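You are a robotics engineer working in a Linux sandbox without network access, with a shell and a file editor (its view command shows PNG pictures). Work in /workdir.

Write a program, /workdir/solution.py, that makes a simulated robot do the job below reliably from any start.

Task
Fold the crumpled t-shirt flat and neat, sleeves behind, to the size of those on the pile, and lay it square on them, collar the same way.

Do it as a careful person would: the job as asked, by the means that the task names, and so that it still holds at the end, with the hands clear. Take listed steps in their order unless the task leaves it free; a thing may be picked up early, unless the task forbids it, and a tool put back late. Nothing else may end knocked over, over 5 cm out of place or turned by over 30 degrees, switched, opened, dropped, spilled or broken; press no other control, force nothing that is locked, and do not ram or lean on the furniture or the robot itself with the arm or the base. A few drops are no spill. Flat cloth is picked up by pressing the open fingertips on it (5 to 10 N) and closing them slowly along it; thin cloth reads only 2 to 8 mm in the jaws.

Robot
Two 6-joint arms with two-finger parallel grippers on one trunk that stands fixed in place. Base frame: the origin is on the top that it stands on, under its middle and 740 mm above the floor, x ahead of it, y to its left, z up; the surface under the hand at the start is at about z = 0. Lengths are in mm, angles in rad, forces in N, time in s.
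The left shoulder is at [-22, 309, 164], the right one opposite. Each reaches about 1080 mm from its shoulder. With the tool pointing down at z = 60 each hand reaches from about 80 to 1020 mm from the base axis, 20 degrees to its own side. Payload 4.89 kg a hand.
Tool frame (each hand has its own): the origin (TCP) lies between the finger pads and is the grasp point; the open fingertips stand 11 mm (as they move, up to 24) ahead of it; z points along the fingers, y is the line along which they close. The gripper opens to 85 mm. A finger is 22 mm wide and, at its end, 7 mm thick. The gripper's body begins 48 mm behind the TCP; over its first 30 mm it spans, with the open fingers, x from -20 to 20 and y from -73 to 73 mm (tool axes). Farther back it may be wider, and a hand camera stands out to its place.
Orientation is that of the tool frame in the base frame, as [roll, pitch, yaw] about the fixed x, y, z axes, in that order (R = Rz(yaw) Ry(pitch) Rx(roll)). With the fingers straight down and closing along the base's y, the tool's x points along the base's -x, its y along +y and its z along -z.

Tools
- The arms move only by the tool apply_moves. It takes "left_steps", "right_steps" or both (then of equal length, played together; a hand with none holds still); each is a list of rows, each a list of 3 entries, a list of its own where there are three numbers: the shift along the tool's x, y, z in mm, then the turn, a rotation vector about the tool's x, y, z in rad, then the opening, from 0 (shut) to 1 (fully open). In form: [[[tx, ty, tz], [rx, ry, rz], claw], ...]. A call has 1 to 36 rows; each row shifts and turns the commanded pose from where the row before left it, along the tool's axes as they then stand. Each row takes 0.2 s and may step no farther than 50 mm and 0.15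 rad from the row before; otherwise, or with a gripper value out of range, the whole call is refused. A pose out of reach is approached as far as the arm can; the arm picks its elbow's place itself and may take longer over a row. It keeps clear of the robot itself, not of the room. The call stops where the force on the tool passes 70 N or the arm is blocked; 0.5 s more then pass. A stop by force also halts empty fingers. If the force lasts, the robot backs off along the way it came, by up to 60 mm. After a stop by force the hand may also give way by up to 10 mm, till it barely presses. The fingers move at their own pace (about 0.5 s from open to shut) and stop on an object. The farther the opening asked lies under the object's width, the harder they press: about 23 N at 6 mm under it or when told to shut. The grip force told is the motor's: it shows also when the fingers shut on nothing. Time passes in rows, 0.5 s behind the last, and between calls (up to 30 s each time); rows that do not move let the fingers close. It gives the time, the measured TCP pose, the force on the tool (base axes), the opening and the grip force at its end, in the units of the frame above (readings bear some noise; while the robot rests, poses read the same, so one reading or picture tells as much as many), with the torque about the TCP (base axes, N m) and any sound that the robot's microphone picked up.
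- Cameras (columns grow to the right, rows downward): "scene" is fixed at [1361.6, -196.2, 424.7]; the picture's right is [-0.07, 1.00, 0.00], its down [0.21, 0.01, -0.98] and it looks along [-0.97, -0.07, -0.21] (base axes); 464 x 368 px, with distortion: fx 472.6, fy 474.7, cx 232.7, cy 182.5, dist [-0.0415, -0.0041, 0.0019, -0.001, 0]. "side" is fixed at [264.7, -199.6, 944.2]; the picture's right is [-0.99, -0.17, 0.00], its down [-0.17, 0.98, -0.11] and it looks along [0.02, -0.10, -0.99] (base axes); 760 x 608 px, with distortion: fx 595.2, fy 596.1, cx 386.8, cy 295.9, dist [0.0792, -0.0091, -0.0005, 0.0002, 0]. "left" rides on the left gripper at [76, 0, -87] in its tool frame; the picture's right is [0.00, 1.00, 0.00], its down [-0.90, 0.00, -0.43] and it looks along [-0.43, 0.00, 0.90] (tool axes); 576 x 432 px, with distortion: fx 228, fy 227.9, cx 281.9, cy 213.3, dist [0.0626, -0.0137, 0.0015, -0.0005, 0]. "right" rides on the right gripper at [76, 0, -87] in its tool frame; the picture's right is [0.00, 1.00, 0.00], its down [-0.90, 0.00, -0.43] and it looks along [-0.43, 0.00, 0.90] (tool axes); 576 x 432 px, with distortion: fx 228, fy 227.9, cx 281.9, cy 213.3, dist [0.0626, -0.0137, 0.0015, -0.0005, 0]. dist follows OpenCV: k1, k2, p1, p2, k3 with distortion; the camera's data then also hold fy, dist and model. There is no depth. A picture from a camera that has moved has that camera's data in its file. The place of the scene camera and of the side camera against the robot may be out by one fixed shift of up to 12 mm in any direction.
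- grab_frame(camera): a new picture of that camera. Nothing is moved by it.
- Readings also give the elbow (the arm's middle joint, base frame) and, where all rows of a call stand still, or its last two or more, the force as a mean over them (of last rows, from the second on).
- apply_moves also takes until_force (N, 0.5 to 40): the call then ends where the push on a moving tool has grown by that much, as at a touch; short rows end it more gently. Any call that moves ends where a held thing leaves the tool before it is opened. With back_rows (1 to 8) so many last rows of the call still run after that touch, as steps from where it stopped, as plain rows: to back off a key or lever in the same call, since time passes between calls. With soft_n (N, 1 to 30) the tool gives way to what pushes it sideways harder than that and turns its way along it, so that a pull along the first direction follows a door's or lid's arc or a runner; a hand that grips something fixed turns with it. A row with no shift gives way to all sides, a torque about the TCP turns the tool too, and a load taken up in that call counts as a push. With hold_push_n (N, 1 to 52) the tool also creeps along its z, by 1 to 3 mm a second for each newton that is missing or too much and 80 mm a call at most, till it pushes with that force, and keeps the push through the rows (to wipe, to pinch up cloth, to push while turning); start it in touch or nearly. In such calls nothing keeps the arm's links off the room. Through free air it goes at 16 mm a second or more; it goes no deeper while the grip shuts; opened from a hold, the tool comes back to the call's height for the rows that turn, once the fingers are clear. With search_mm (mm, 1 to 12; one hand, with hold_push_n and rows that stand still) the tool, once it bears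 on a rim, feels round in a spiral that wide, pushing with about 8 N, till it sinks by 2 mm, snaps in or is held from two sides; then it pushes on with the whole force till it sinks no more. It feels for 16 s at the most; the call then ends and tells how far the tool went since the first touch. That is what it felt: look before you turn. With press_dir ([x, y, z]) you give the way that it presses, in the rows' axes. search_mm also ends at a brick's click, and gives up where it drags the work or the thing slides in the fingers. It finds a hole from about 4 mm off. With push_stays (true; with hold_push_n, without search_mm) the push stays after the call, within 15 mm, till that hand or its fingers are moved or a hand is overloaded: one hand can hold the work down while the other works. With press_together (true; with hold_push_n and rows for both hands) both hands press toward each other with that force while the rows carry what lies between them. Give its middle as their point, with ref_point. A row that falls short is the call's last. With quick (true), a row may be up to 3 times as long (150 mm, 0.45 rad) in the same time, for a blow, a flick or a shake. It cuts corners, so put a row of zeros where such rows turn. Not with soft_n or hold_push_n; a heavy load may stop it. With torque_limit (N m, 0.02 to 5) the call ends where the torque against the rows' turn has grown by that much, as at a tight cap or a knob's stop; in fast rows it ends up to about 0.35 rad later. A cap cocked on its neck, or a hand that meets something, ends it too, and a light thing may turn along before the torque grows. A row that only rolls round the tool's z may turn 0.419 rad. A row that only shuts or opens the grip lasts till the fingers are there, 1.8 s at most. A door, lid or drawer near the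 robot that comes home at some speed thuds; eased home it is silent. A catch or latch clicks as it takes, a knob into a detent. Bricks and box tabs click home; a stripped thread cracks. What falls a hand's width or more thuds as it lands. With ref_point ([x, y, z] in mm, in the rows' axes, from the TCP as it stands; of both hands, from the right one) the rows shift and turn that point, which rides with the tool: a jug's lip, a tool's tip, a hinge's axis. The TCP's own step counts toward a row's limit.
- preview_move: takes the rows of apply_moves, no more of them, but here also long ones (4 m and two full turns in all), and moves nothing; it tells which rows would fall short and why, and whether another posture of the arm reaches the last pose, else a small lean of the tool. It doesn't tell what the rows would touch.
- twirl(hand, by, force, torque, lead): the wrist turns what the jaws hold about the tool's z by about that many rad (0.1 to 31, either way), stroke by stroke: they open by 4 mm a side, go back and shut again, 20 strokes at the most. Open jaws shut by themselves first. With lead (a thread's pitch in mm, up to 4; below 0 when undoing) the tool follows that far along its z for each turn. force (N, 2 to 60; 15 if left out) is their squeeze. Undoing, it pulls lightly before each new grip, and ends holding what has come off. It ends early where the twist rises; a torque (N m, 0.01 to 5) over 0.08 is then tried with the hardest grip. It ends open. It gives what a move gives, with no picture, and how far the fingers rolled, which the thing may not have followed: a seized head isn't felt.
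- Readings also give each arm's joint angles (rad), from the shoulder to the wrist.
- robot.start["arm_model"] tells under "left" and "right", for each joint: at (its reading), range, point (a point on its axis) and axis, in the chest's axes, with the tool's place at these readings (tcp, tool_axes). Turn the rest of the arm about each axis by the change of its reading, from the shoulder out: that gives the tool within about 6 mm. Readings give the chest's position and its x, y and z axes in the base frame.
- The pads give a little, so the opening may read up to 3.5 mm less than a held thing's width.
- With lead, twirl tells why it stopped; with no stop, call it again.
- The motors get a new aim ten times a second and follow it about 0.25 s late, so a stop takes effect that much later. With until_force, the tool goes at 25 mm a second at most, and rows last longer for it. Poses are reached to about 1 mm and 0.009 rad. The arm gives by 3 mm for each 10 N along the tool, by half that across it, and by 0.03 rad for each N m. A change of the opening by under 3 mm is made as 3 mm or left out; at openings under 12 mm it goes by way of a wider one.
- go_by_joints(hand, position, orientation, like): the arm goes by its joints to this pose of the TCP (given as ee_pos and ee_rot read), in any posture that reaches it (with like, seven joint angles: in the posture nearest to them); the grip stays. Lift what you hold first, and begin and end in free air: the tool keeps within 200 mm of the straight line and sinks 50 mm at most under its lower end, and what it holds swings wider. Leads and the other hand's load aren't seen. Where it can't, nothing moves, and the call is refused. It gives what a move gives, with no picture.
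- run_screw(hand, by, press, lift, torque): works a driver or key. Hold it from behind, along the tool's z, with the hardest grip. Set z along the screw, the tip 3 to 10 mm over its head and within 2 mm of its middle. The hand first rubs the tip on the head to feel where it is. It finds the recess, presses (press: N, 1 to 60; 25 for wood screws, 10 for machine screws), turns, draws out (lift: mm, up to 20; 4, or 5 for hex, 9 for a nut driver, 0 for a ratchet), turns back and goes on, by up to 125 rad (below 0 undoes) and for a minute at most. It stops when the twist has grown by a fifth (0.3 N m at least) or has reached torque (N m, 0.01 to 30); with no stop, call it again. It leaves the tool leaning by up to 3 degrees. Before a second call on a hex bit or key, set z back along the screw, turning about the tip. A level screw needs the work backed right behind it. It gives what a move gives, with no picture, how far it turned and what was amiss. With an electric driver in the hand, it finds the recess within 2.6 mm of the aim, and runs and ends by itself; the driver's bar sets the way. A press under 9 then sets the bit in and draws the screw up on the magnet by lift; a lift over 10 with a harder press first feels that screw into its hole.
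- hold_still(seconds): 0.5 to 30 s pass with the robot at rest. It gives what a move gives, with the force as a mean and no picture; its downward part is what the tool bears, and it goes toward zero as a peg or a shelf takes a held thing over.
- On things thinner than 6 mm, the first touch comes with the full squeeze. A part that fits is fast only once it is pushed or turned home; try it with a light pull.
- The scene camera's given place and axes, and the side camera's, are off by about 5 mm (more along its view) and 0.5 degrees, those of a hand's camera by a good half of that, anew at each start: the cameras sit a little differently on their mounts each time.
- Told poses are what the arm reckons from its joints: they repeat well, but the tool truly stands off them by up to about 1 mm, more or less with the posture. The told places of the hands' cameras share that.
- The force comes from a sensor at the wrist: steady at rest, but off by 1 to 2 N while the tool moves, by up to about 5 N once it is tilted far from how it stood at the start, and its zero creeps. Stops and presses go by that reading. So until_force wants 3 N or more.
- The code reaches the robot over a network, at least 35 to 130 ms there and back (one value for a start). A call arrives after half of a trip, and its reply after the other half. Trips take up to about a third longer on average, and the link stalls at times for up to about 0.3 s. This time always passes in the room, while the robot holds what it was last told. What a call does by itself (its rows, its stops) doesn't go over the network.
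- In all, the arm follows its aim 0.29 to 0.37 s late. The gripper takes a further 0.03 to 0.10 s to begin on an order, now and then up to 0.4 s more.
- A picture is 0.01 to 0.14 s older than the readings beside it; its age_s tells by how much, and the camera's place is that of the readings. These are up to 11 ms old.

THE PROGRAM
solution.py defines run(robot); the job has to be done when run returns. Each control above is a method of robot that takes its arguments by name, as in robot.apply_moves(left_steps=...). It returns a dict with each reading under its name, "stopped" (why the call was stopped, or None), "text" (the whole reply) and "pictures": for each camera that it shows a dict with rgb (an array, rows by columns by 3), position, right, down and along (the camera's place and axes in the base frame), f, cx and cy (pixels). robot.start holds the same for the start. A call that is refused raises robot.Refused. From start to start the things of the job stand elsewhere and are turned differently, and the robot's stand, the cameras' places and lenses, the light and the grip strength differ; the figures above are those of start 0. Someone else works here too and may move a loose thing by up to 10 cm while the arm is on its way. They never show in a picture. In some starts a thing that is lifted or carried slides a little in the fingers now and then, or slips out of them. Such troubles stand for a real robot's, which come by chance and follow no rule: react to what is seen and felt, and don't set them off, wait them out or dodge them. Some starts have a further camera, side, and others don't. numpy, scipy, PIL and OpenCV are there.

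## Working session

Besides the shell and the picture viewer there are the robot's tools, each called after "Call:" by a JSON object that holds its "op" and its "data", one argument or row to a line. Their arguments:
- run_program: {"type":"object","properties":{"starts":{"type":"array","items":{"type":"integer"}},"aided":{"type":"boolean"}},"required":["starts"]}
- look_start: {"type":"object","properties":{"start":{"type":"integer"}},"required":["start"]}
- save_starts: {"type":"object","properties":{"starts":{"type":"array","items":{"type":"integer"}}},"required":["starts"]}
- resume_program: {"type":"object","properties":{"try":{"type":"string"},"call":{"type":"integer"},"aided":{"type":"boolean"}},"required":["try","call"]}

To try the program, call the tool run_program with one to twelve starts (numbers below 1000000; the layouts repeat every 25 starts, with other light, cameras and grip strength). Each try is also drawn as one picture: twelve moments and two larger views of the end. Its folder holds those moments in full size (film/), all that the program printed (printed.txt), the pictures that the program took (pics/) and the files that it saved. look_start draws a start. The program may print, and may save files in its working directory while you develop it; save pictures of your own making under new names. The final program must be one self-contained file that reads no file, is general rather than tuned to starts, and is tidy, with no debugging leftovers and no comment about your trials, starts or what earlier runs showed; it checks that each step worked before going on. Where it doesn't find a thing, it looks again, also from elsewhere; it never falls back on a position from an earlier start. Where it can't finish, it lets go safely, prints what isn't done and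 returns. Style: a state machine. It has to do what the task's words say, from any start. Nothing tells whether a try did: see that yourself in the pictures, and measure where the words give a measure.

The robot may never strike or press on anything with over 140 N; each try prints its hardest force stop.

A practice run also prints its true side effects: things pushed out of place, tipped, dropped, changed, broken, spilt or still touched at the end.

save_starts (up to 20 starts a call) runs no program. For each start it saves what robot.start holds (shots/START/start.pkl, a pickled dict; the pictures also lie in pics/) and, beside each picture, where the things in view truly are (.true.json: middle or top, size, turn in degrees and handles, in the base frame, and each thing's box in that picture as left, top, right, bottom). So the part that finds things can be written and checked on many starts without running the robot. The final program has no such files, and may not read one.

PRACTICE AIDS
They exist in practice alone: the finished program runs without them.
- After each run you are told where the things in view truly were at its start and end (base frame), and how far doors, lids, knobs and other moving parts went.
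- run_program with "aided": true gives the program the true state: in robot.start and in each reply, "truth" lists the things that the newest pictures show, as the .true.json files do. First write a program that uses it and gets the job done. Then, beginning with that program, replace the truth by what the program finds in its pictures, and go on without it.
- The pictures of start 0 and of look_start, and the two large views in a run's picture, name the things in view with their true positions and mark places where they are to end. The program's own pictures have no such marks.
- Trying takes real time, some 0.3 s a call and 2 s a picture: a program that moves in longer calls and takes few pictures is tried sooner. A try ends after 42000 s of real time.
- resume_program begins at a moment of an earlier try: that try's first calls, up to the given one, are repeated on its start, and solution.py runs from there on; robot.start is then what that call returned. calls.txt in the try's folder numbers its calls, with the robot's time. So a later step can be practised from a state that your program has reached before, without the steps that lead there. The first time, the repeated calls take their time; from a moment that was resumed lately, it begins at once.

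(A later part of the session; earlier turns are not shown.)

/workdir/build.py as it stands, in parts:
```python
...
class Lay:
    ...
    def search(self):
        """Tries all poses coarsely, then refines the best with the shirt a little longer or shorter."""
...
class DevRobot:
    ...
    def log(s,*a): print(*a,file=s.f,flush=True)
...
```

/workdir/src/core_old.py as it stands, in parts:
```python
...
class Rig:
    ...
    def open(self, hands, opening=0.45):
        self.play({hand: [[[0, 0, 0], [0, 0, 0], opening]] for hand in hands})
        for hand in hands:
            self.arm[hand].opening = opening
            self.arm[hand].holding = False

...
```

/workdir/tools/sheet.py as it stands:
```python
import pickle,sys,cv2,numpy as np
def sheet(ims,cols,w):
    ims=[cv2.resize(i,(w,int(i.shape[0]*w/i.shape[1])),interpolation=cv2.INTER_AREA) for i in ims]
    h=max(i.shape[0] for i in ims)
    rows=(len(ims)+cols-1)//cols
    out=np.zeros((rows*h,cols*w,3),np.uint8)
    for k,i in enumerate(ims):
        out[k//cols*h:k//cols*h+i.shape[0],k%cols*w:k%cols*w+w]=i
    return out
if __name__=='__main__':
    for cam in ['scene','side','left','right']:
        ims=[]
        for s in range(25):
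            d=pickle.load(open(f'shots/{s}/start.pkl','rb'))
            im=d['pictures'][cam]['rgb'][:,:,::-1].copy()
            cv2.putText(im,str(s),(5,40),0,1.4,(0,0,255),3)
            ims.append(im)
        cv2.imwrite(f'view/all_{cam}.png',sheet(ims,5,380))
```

```bash
cd /workdir; cat tools/vs.py tools/show.py tools/z.py tools/lays.py; python tools/show.py 3 620 runs/022_start{63,64,65,66,68,69,70,71,72}/v03.jpg
```

```text
import sys,glob,cv2,numpy as np
sys.path.insert(0,'/workdir/tools')
from sheet import sheet
run=sys.argv[1]; first=int(sys.argv[2]); cols=int(sys.argv[3]); rows=[]
for n in sys.argv[4:]:
    fs=sorted(glob.glob(f'/workdir/runs/{run}_start{n}/v*.jpg'))[first-1:first-1+cols]
    ims=[cv2.imread(f) for f in fs]
    ims=[np.vstack([im[:20,0:470],im[20:290,170:640]]) for im in ims]
    for im in ims: cv2.putText(im,n,(3,285),0,0.6,(0,0,255),2)
    ims+=[np.zeros((290,470,3),'u1')]*(cols-len(ims)); rows.append(np.hstack(ims))
cv2.imwrite('/workdir/view/a.png',np.vstack(rows))
import sys,glob,pickle,cv2,numpy as np
sys.path.insert(0,'/workdir/tools')
from sheet import sheet
def load(f):
    if f.endswith('.pkl'):
        p=pickle.load(open(f,'rb')); return (cv2.imdecode(p['png'],1) if 'png' in p else p['rgb'])[:,:,::-1].copy()
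    return cv2.imread(f)
if __name__=='__main__':
    cols=int(sys.argv[1]); w=int(sys.argv[2]); ims=[]
    for f in sys.argv[3:]:
        im=load(f); im=cv2.resize(im,(w,int(im.shape[0]*w/im.shape[1])),interpolation=cv2.INTER_AREA if im.shape[1]>w else cv2.INTER_CUBIC)
        t=f.split('/'); cv2.putText(im,(t[1] if len(t)>2 else '')+' '+t[-1][:-4],(3,14),0,0.45,(0,0,255),1); ims.append(im)
    cv2.imwrite('/workdir/view/a.png',sheet(ims,cols,w))
import sys; sys.path.insert(0,'tools')
from lib import *
m=module(('core','see','job','dev')); d=pickle.load(open('shots/0/start.pkl','rb'))
def V(f):
    p=loadp(f); st={**d,**p['state']}; v=m.View(p,p['camera'],{h:m.Arm(h,st) for h in m.HANDS}); v.state=st; return v
def G(run,*ns): return [V(glob.glob(f'runs/{run}/p{n:03d}*')[0]) for n in ns]
def crop(f,box,scale):
    im=loadp(glob.glob(f)[0])['rgb'][box[1]:box[3],box[0]:box[2],::-1]; return cv2.resize(im,None,fx=scale,fy=scale,interpolation=cv2.INTER_CUBIC)
exec(open('tools/z.py').read())
import os,re,math
def lays(run):
    """(views, held, label) for each survey that follows a lay"""
    L=open(f'runs/{run}/log.txt').read().split('\n'); out=[]; ends=None; pics=[]
    for l in L:
        g=re.search(r'spread n=\d+ +L\[(\S+) (\S+) (\S+)\] w(\S+) .*R\[(\S+) (\S+) (\S+)\] w(\S+)',l)
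        if g and float(g[3])<45 and float(g[4])<20 and ends is None: ends=np.array([[g[1],g[2]],[g[5],g[6]]],float)
        g=re.search(r'pic (\d+) \w+ survey',l)
        if g: pics.append(int(g[1]))
        if 'survey>' in l:
            if ends is not None: out.append((pics[-2:],ends,l.strip()))
            ends=None; pics=[]
    return out
class R: start={**d}
def job_for(run):
    vs=G(run,1,2); R.start={**d,**vs[1].state}; job=m.Job(R); p=m.Plan(vs,0.0); job.edge=p.front_edge(); job.pile_patch=job.folded_patches(p)[0]
    q=m.Packet.__new__(m.Packet); q.frame=m.Frame((163,294),(1,0)); q.width,q.length=279.,363.; job.pile=q; job.pile_top=38.
    return job
def draw(job,lay,label,mk=()):
    O=m.FLAT.corners; O=np.concatenate([np.linspace(a,b,20) for a,b in zip(O,np.roll(O,-1,0))])
    im=m.dev_top(job.sight.plan,[([lay.place(p) for p in O],(0,255,0)),*mk],label,box=(40,600,-860,140))
    for p in job.sight.border[::4]: cv2.circle(im,(int((140-p[1])/2-.5),int((600-p[0])/2-.5)),1,(0,0,255),-1)
    return im
```

View /workdir/view/a.png

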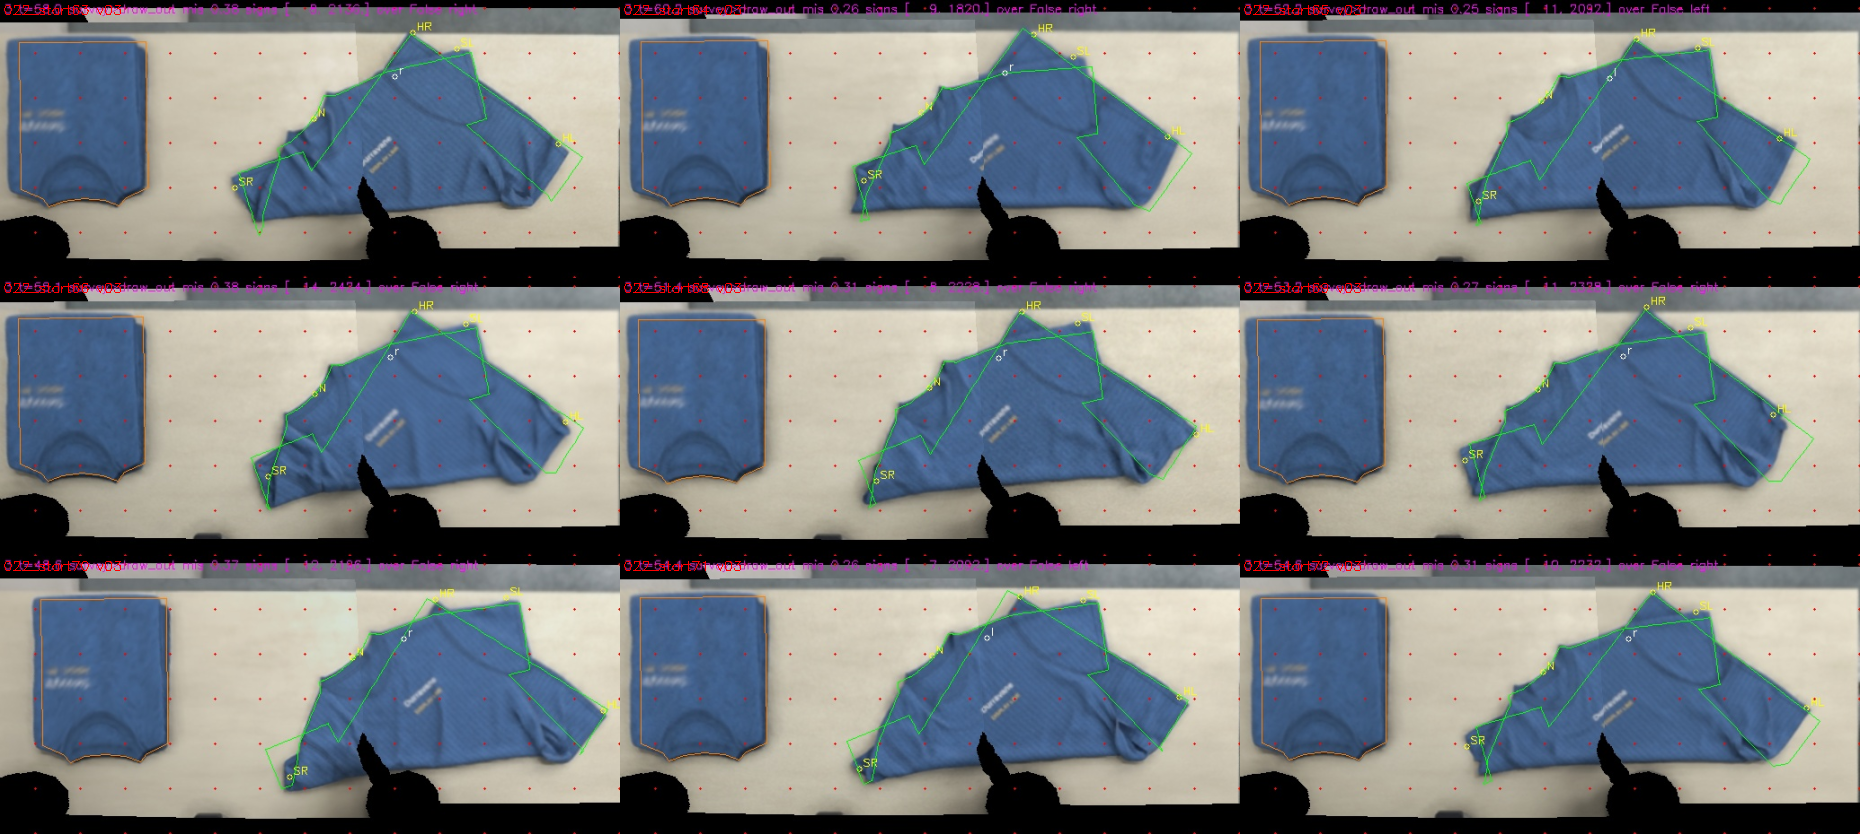

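```bash
cd /workdir; grep -v pic runs/022_start67/log.txt | cut -c1-230 | tail -32; python tools/show.py 3 620 runs/022_start67/v01.jpg runs/022_start67/v02.jpg runs/022_start67/p*spread*scene.pkl runs/022_start73/v0[3567].jpg runs/022_start74/v0[356].jpg
```

```text
#1 [    5] t=1.6 find_pile n=3  L[300 -80 560] w85.2 F[-0.2 -0.1 -0.2] R[330 -579 560] w85.2 F[0.4 0.5 -0.9] 
#4 [   15] t=4.1 find_pile n=6  L[395 271 131] w85.2 F[-0.1 0.1 -0.1] R[330 -580 560] w85.2 F[0.4 0.4 -0.3] 
#5 [   30] t=8.4 find_pile n=9  L[395 271 50] w85.2 F[0.0 0.0 0.2] R[330 -580 560] w85.2 F[0.2 0.6 -0.4] STOP stopped in row 7 (left hand): the force on the tool changed by as much as was asked; the c
#6 [   39] t=10.6 find_pile n=7  L[373 282 530] w85.2 F[-0.3 0.0 -0.3] R[330 -580 560] w85.2 F[0.3 0.4 -0.2] 
   pile [[344. 290.]] 0.4 277 361 top 38.6 edge 544.0
-- survey at call 7
#8 [   46] t=12.4 survey n=4  L[299 -79 560] w85.2 F[0.2 -0.1 0.0] R[330 -580 559] w85.2 F[0.0 0.5 -0.5] 
   1 t=12.4 survey>draw_out
-- draw_out at call 10
#11 [   58] t=15.1 draw_out n=7  L[419 300 450] w85.2 F[-0.1 -0.1 0.0] R[219 -20 299] w85.2 F[0.0 0.5 0.0] 
#12 [  117] t=17.3 draw_out n=7  L[419 300 450] w85.2 F[-0.5 -0.5 0.2] R[222 -20 30] w36.3 F[-0.6 -0.2 1.4] 
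#13 [  609] t=25.1 draw_out n=9 push L[419 300 450] w85.2 F[-0.2 -0.5 0.2] R[222 -20 29] w5.7 F[-0.5 0.2 7.2] 
-- lay_rope at call 13
#14 [  794] t=28.3 lay_rope n=12  L[419 300 450] w85.2 F[-0.2 -0.5 0.1] R[437 -150 858] w5.1 F[-3.6 -1.5 -3.7] 
#15 [  924] t=31.3 lay_rope n=11  L[379 -59 500] w85.2 F[-0.1 0.3 0.1] R[402 -500 418] w5.1 F[-0.3 0.0 -0.4] 
-- take_tail at call 15
#17 [ 1054] t=34.1 take_tail n=9  L[347 -300 31] w35.7 F[0.0 0.0 2.0] R[403 -500 418] w5.1 F[-0.5 0.2 -0.3] 
#18 [ 1479] t=41.7 take_tail n=9 push L[348 -300 30] w7.2 F[-1.2 -0.9 7.2] R[403 -500 418] w5.1 F[-0.5 0.3 -0.5] 
   2 t=41.7 take_tail>spread
-- spread at call 18
#19 [ 1639] t=44.7 spread n=10  L[596 -55 571] w6.3 F[0.3 0.5 -1.8] R[606 -583 570] w5.1 F[-0.5 0.5 -1.1] 
#21 [ 1692] t=45.9 spread n=1  L[596 -31 572] w6.3 F[0.3 -0.2 -1.1] R[604 -608 571] w5.1 F[-0.2 1.7 -1.4] 
#22 [ 1738] t=46.9 spread n=1  L[598 -8 571] w6.3 F[-0.1 -1.3 -1.0] R[605 -631 571] w5.1 F[-1.0 2.3 -1.3] 
#23 [ 1796] t=48.2 spread n=1  L[599 16 571] w0.0 F[0.2 0.7 -0.5] R[603 -656 572] w0.0 F[-0.4 0.5 -0.6] STOP stopped in row 1 (right hand): the held thing left the tool; the commanded pose is now the
-- recover at call 23
#24 [ 1892] t=49.8 recover n=1  L[599 16 571] w36.0 F[0.2 0.5 -0.4] R[604 -656 572] w0.0 F[-0.4 0.5 -0.5] 
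#25 [ 1900] t=51.0 recover n=1  L[599 16 571] w36.0 F[0.1 0.5 -0.3] R[604 -656 572] w36.0 F[-0.5 0.8 -0.2] 
-- survey at call 25
#26 [ 1906] t=53.0 survey n=6  L[300 -80 559] w36.0 F[0.0 0.3 -0.3] R[330 -580 560] w36.0 F[0.3 -0.2 -0.1] 
#29 [ 1917] t=55.7 survey n=3  L[200 0 559] w36.0 F[0.2 -0.4 0.0] R[251 -780 560] w36.0 F[-0.4 0.4 -0.2] 
END GiveUp('the shirt is not on the table')
Tue Dec 29 21:07:42 2026
```

View /workdir/runs/022_start67/film.png

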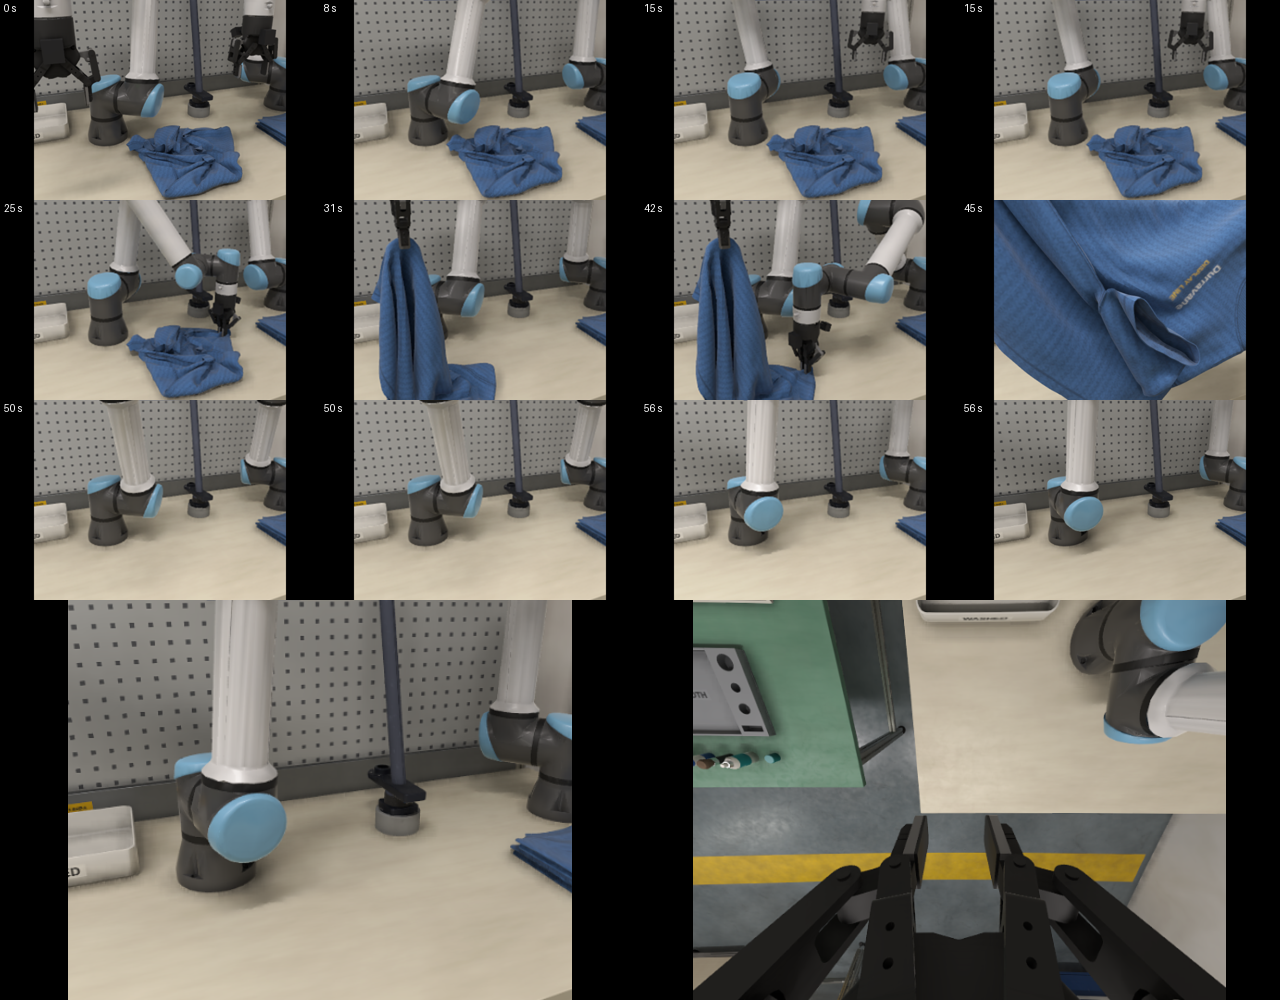

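```bash
cd /workdir; python - <<'E'
import re,glob
for f in sorted(glob.glob('runs/02[012]_start*/log.txt')):
    seq=[]
    for l in open(f):
        g=re.search(r'spread n=(\d+) +L\[(\S+) (\S+) (\S+)\] w(\S+) F\[(\S+) (\S+) (\S+)\] R\[(\S+) (\S+) (\S+)\] w(\S+) F\[(\S+) (\S+) (\S+)\]',l)
        if g and float(g[4])>400:
            seq.append(f"{float(g[3])-float(g[10]):.0f}:{(float(g[14])-float(g[7]))/2:.1f}"+(f"(w{g[5]},{g[12]})" if not seq or 'STOP' in l else '')+('!' if 'STOP' in l else ''))
        elif l.startswith('--') and seq: print(f[5:16],*seq); seq=[]
E
grep -h STOP runs/022_start*/log.txt | grep -v find_pile | cut -c1-220
```

```text
020_start38 518:0.2(w3.6,5.2) 566:0.5 613:1.1 661:3.4
020_start38 399:3.1(w4.0,3.1) 421:7.8
020_start39 522:0.7(w3.5,4.4) 569:0.7 617:1.5 665:3.0 689:5.2
020_start39 452:1.2(w6.4,3.5) 497:6.4
020_start39 650:0.2(w3.3,3.3) 697:1.1 744:2.6 770:4.3
020_start40 510:0.6(w3.6,4.4) 558:0.8 606:1.1 653:2.3 678:4.4
020_start40 439:3.2(w2.3,3.6) 462:8.1
020_start40 606:0.5(w2.7,4.4) 654:1.8 700:4.0
020_start40 484:0.0(w4.4,3.1) 532:1.1 557:3.7
020_start41 531:0.4(w3.5,3.5) 579:0.6 627:1.3 673:3.3 699:5.2
020_start41 483:0.1(w0.0,4.5)!
020_start41 409:1.6(w3.5,5.6) 456:3.8
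020_start42 548:-0.3(w3.2,3.2) 596:0.1 644:0.8 691:3.6
020_start42 447:2.6(w4.3,4.7) 475:-1.4(w0.0,4.7)!
020_start42 520:-0.6(w6.5,2.2) 567:-0.1 615:0.2 663:1.5 710:2.5 735:4.2
020_start42 592:-0.3(w3.2,4.0) 640:0.3 688:0.6 735:2.9 759:5.0
020_start43 534:0.4(w3.6,4.0) 582:1.1 631:1.5 677:3.7
020_start43 428:6.8(w2.7,3.1)
020_start44 528:1.1(w3.1,5.3) 576:1.4 623:2.0 671:4.1
020_start44 437:4.3(w3.7,3.1)
020_start45 540:-0.4(w3.6,4.0) 588:-0.4 634:0.7 681:3.5
020_start45 459:1.8(w5.2,2.8) 500:13.6 472:1.5 513:9.9
020_start45 612:-0.2(w3.2,3.2) 660:-0.1 707:0.8 755:2.2 797:5.2
020_start45 559:-0.2(w2.4,4.4) 607:-0.0 654:1.0 700:4.5
020_start46 533:0.9(w5.2,5.7) 582:1.2 629:1.8 677:1.3 725:3.6
020_start46 408:0.8(w1.6,3.1) 453:5.8
020_start46 619:0.8(w2.1,3.6) 667:1.7 715:3.1 740:4.4
020_start46 571:8.6(w2.3,3.6)
020_start47 527:0.1(w3.6,7.1) 575:0.3 622:1.2 671:3.5
020_start47 443:4.2(w4.0,3.1)
020_start48 565:0.0(w3.6,2.8) 614:0.6 661:0.9 708:3.4
020_start48 464:4.5(w3.6,3.2)
020_start48 575:0.2(w2.0,3.6) 622:0.8 670:1.7 717:3.8
020_start48 638:0.2(w2.8,2.4) 686:1.1 733:3.9
020_start49 531:0.9(w3.6,3.6) 579:1.0 627:2.0 673:4.8
020_start49 453:1.8(w4.4,2.8) 497:8.0
020_start49 617:0.6(w3.2,3.2) 664:0.8 713:1.8 759:4.0
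021_start50 496:0.8(w3.2,4.4) 544:0.8 593:1.5 638:4.0
021_start50 661:0.5(w2.3,2.8) 708:1.3 755:4.2
021_start50 577:1.5(w2.1,3.2) 623:7.0
021_start50 602:0.4(w2.8,3.2) 619:1.4
021_start51 491:0.6(w2.8,5.5) 540:1.1 589:1.1 636:3.0 659:4.5
021_start51 567:0.6(w3.2,2.8) 615:1.4 661:4.2
021_start51 621:0.9(w3.2,2.0) 669:1.0 717:2.9 743:3.9
021_start51 560:0.5(w3.2,3.2) 606:3.0 629:6.2
021_start51 594:0.4(w2.8,3.2) 612:1.0
021_start52 545:0.6(w3.2,4.0) 593:0.9 641:1.6 687:4.0
021_start52 586:0.5(w6.4,2.9) 634:0.8 681:1.7 730:-0.3(w0.0,2.9)!
021_start52 664:0.7(w3.2,2.9) 711:0.8 758:2.2 802:5.6
021_start52 582:0.3(w2.9,4.0) 629:3.2 652:6.5
021_start52 606:1.1(w4.0,3.5) 623:2.5
021_start53 527:1.8(w4.0,7.6) 575:2.5 600:3.0 625:4.3
021_start53 572:0.9(w2.5,3.2) 619:1.6 667:1.5 715:2.2 763:3.0 787:4.0
021_start53 661:1.3(w3.6,3.2) 708:1.1 756:1.9 800:3.5
021_start53 649:2.2(w4.0,2.9) 695:4.4
021_start54 541:0.1(w4.1,4.4) 589:0.6 636:2.0 683:4.8
021_start54 604:0.7(w2.4,3.1) 651:1.1 698:2.3 724:3.1 748:5.3
021_start54 641:0.2(w2.0,3.7) 689:0.9 735:1.8 783:3.8
021_start54 577:0.7(w2.0,3.1) 624:2.5 647:5.7
021_start54 568:-0.4(w3.1,3.1) 587:0.5
021_start55 524:0.5(w3.7,8.1) 572:1.0 620:1.6 666:3.8
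021_start55 659:1.0(w2.8,3.1) 707:1.8 754:4.1
021_start55 577:1.4(w2.5,3.1) 622:6.8
021_start55 606:1.1(w2.8,3.7) 623:2.3
021_start56 513:0.3(w3.6,4.8) 560:0.9 608:0.9 655:2.0 702:4.8
021_start56 615:0.1(w2.4,2.8) 662:1.4 709:3.0 734:4.0
021_start56 603:0.3(w2.0,2.8) 651:0.8 699:1.1 746:1.4 792:4.1
021_start56 578:0.7(w2.0,4.1) 623:4.5
021_start58 537:-0.0(w3.5,4.4) 586:-0.0 633:1.0 680:3.9
021_start58 577:-0.2(w3.5,2.9) 623:0.4 672:0.8 720:1.6 766:3.8
021_start58 580:1.6(w3.5,3.5) 621:10.1
021_start58 647:-0.1(w2.9,2.4) 694:0.1 743:0.9 789:4.2
021_start59 551:1.1(w4.0,3.1) 598:0.9 645:2.0 693:5.0
021_start59 591:1.0(w6.8,3.1) 639:1.8 685:3.5
021_start59 600:0.9(w3.1,3.1) 649:1.4 697:1.9 743:4.2
021_start59 660:0.9(w4.0,3.1) 708:1.6 756:2.1 799:4.7
021_start60 518:0.1(w2.8,7.6) 565:0.3 613:1.4 661:3.0 686:5.0
021_start60 537:0.4(w5.6,3.6) 584:1.1 630:4.8
021_start60 660:0.1(w2.4,2.8) 706:0.8 756:1.2 798:3.0
021_start60 580:0.6(w2.4,3.6) 625:2.9 649:5.3
021_start61 529:0.4(w3.6,4.0) 577:0.9 624:1.4 672:3.9
021_start61 595:0.2(w2.0,2.4) 644:1.4 691:2.2 738:3.8
021_start61 577:0.8(w2.0,3.2) 624:2.3 648:4.3
021_start61 623:0.5(w3.6,3.2) 671:1.1 719:3.5
021_start61 573:0.5(w2.0,3.2) 621:0.9 670:1.6 717:2.8 742:4.5
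021_start62 557:-0.7(w3.6,4.0) 605:0.6 654:1.5 700:4.2
021_start62 553:0.2(w3.1,2.1) 599:0.6 647:1.2 694:3.6
021_start62 659:-0.1(w1.7,3.1) 707:0.2 754:0.8 800:2.3
021_start62 651:0.4(w4.0,3.1) 698:1.0 745:2.1 791:6.7
021_start62 578:0.0(w3.6,3.6) 624:4.1
022_start63 503:0.2(w4.0,3.6) 551:0.6 598:2.0 644:4.8
022_start63 429:6.5(w3.1,3.1)
022_start64 533:1.2(w4.4,2.9) 580:0.7 628:2.5 654:3.9
022_start64 626:0.7(w3.3,2.4) 675:1.1 720:2.0 769:4.8
022_start65 537:0.0(w4.5,3.5) 586:1.1 633:3.9
022_start65 587:0.0(w3.2,4.5) 635:1.0 681:1.3 729:2.5 755:4.6
022_start66 515:-0.2(w4.8,2.9) 562:0.3 609:1.6 655:4.3
022_start67 528:0.0(w6.3,5.1) 577:0.9 623:1.8 672:-0.1(w0.0,0.0)!
022_start68 519:0.8(w4.4,3.6) 567:0.9 614:2.7 639:4.4
022_start68 428:0.9(w2.0,4.0) 474:4.5
022_start69 513:0.5(w5.5,3.2) 560:1.6 607:2.4 633:4.0
022_start69 480:0.8(w2.1,4.8) 529:0.6 577:1.4 623:2.5 649:4.1
022_start70 533:-0.2(w3.7,3.7) 581:0.1 629:0.9 676:3.8
022_start70 406:0.2(w5.9,3.7) 455:-0.6(w0.0,3.7)!
022_start70 638:0.0(w3.0,3.3) 686:0.5 734:1.2 780:5.9
022_start71 521:1.0(w4.0,3.2) 570:1.4 616:2.7 641:4.8
022_start71 476:1.2(w2.8,3.5) 523:3.5
022_start72 535:0.0(w6.9,3.7) 583:1.1 629:2.6 654:4.8
022_start72 660:0.8(w3.7,3.7) 707:0.5 754:2.2 798:4.0
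022_start73 511:0.1(w3.5,3.3) 560:0.4 608:1.8 654:5.2
022_start73 594:0.9(w3.5,3.3) 642:3.0 666:5.5
022_start74 592:0.8(w3.1,4.3) 639:2.1 685:4.2
022_start74 572:1.2(w4.8,2.9) 620:1.1 669:1.9 715:4.2
#23 [ 1796] t=48.2 spread n=1  L[599 16 571] w0.0 F[0.2 0.7 -0.5] R[603 -656 572] w0.0 F[-0.4 0.5 -0.6] STOP stopped in row 1 (right hand): the held thing left the tool; the commanded pose is now the
#39 [ 3424] t=84.9 spread n=1  L[591 -93 569] w0.0 F[-0.6 1.0 -0.8] R[605 -548 569] w3.7 F[-0.2 -0.1 -1.3] STOP stopped in row 1 (left hand): the held thing left the tool; the commanded pose is now the 
```

```bash
cd /workdir; python tools/show.py 3 620 runs/022_start73/v0[3567].jpg runs/022_start74/v0[356].jpg runs/022_start72/v05.jpg runs/022_start65/v05.jpg runs/022_start69/v06.jpg runs/022_start70/v06.jpg runs/022_start71/v06.jpg runs/022_start63/v05.jpg runs/022_start64/v05.jpg runs/022_start68/v05.jpg
```

```text
(no output)
```

View /workdir/view/a.png

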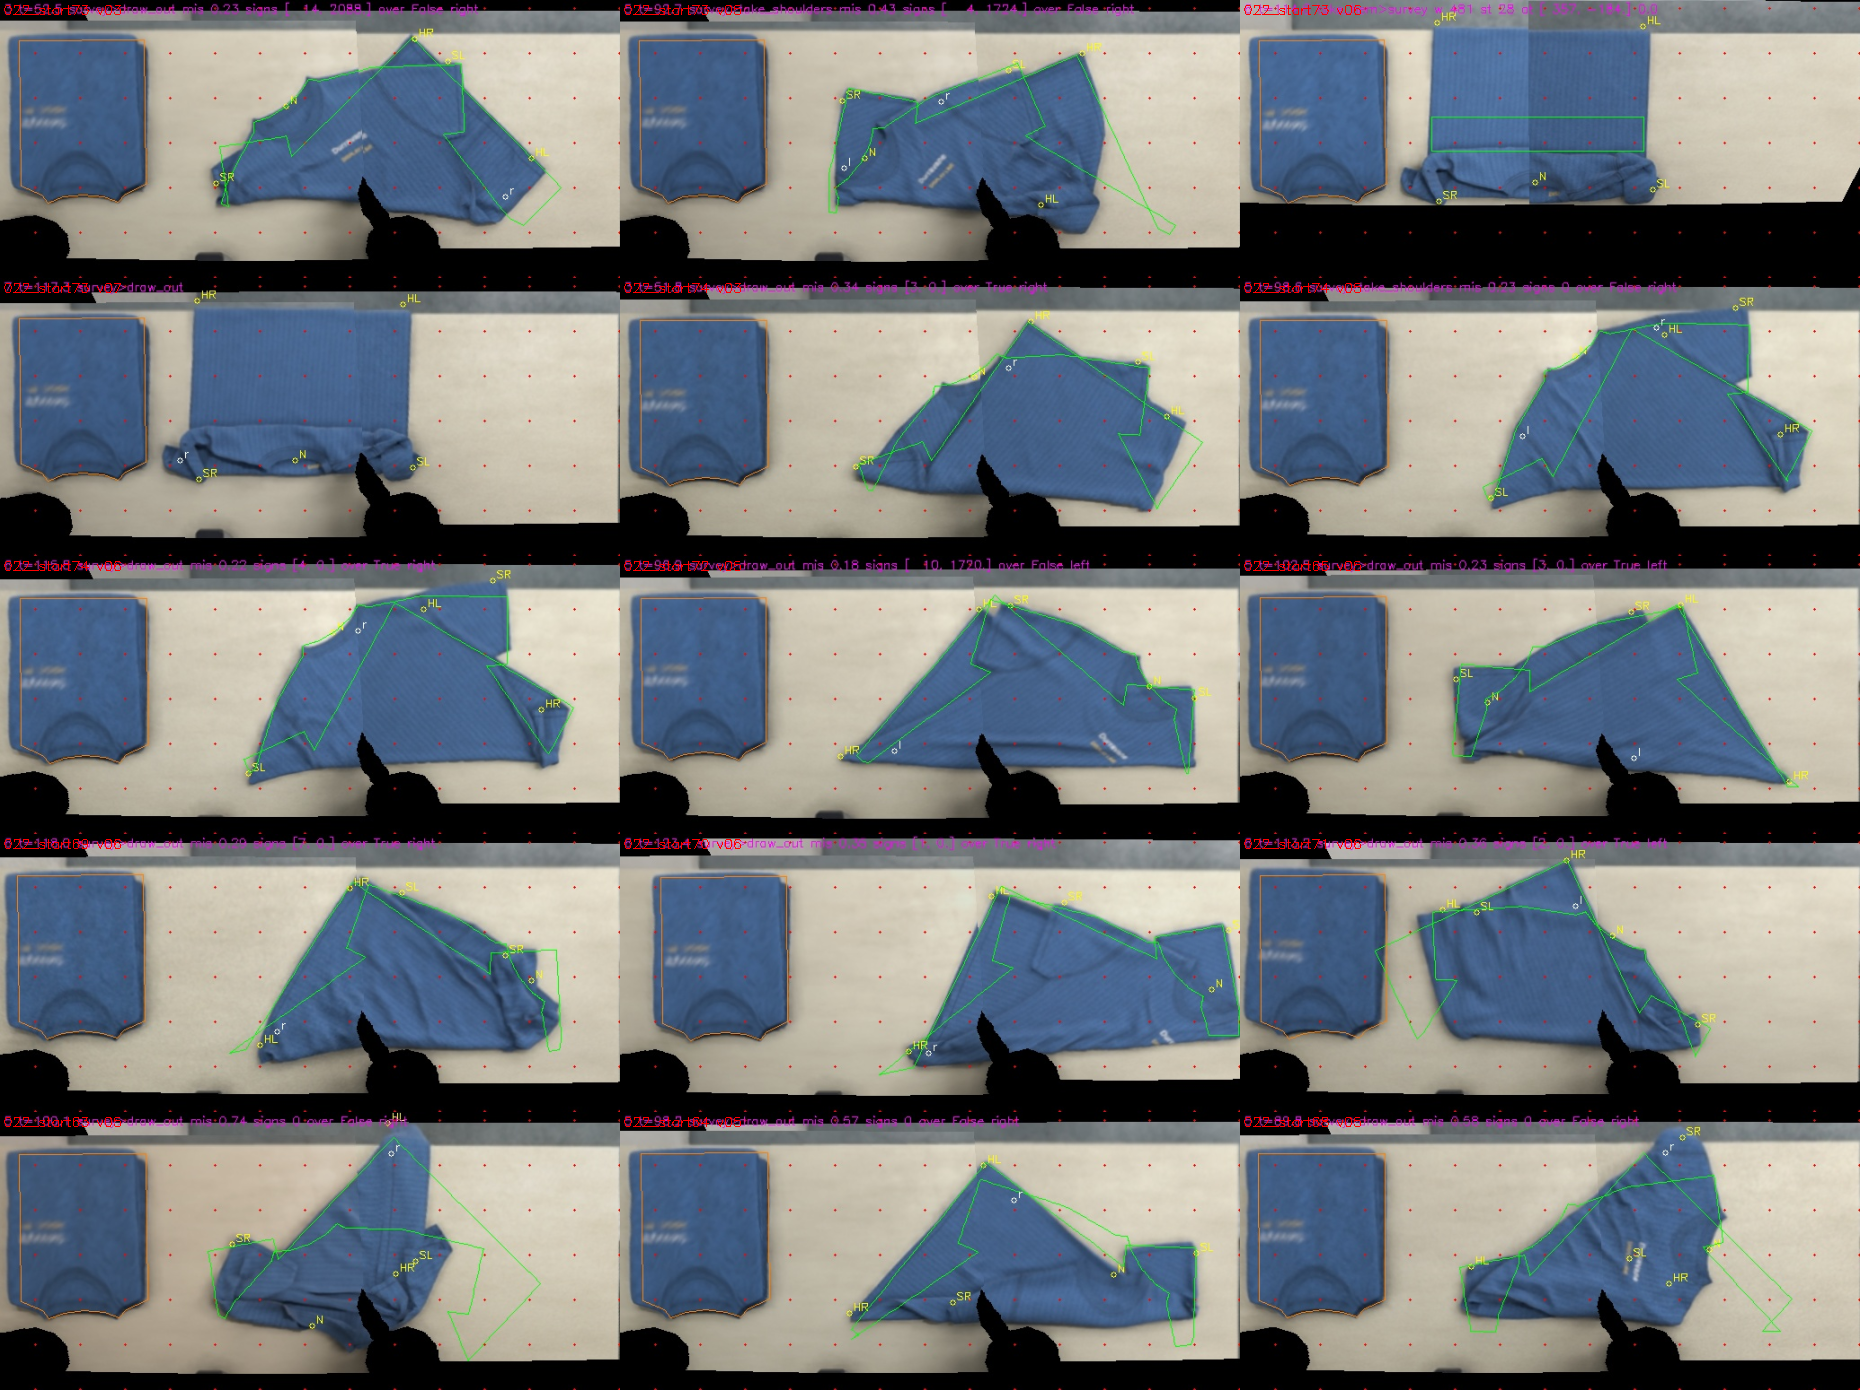

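```bash
cd /workdir; for r in runs/021_start* runs/020_start*; do grep -m1 'survey>.*mis' $r/log.txt | sed "s|^|$r|" | cut -c1-100; done; grep -h -m1 halves runs/022_start*/log.txt; python tools/show.py 4 470 $(for r in runs/021_start*; do n=$(grep -m1 'survey>.*mis' $r/log.txt | awk '{printf "%02d",$1}'); echo $r/v$n.jpg; done) $(for r in runs/020_start*; do n=$(grep -m1 'survey>.*mis' $r/log.txt | awk '{printf "%02d",$1}'); echo $r/v$n.jpg; done)
```

```text
runs/021_start50   3 t=52.9 survey>draw_out mis 0.23 lw False up None
runs/021_start51   3 t=56.0 survey>draw_out mis 0.25 lw False up None
runs/021_start52   3 t=46.2 survey>draw_out mis 0.33 lw False up None
runs/021_start53   3 t=57.3 survey>draw_out mis 0.27 lw False up None
runs/021_start54   3 t=48.0 survey>draw_out mis 0.36 lw False up None
runs/021_start55   3 t=54.4 survey>draw_out mis 0.28 lw False up None
runs/021_start56   3 t=54.6 survey>draw_out mis 0.27 lw False up None
runs/021_start58   3 t=48.4 survey>draw_out mis 0.29 lw False up None
runs/021_start59   3 t=54.2 survey>draw_out mis 0.37 lw False up None
runs/021_start60   3 t=60.3 survey>draw_out mis 0.26 lw False up None
runs/021_start61   3 t=51.6 survey>draw_out mis 0.30 lw False up None
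runs/021_start62   3 t=51.0 survey>draw_out mis 0.36 lw False up None
runs/020_start38   3 t=45.7 survey>take_side mis 0.33 lw False up None
runs/020_start39   3 t=58.0 survey>take_side mis 0.27 lw False up None
runs/020_start40   3 t=55.5 survey>take_side mis 0.29 lw False up None
runs/020_start41   3 t=59.3 survey>take_side mis 0.42 lw False up None
runs/020_start42   3 t=48.7 survey>take_side mis 0.29 lw False up None
runs/020_start43   3 t=46.3 survey>take_side mis 0.32 lw False up None
runs/020_start44   3 t=54.9 survey>take_side mis 0.29 lw False up None
runs/020_start45   3 t=48.4 survey>take_side mis 0.28 lw False up None
runs/020_start46   3 t=60.0 survey>take_side mis 0.27 lw False up None
runs/020_start47   3 t=50.8 survey>take_side mis 0.26 lw False up None
runs/020_start48   3 t=51.5 survey>take_side mis 0.27 lw False up None
runs/020_start49   3 t=52.3 survey>take_side mis 0.31 lw False up None
   halves [[0.87, 75.0, 291.0], [0.79, 45.0, 249.0]] 1.0 span 645.3422179196009
   halves [[0.93, 50.0, 303.0], [0.87, 4.0, 281.0]] 0.985 span 654.3605424743495
   halves [[0.93, 72.0, 319.0], [0.87, 37.0, 293.0]] 1.0 span 633.5890622251036
   halves [[0.91, 95.0, 284.0], [0.83, 58.0, 255.0]] 0.97 span 657.940712590214
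   halves [[0.92, 86.0, 297.0], [0.89, 42.0, 269.0]] 0.985 span 638.3797341886377
   halves [[0.88, 66.0, 299.0], [0.84, 28.0, 277.0]] 1.0 span 633.3765920900464
   halves [[0.94, 89.0, 307.0], [0.88, 83.0, 262.0]] 1.0 span 677.4595980507787
   halves [[0.92, 64.0, 310.0], [0.89, 57.0, 276.0]] 1.0 span 642.5617112013158
   halves [[0.87, 71.0, 307.0], [0.85, 14.0, 272.0]] 1.0 span 656.7673159491453
   halves [[-0.78, 14.0, 313.0], [-0.91, -29.0, 333.0]] 1.0 span 656.3876295399473
   halves [[1.03, 64.0, 312.0], [1.03, 55.0, 283.0]] 1.0 span 687.2286857985342
```

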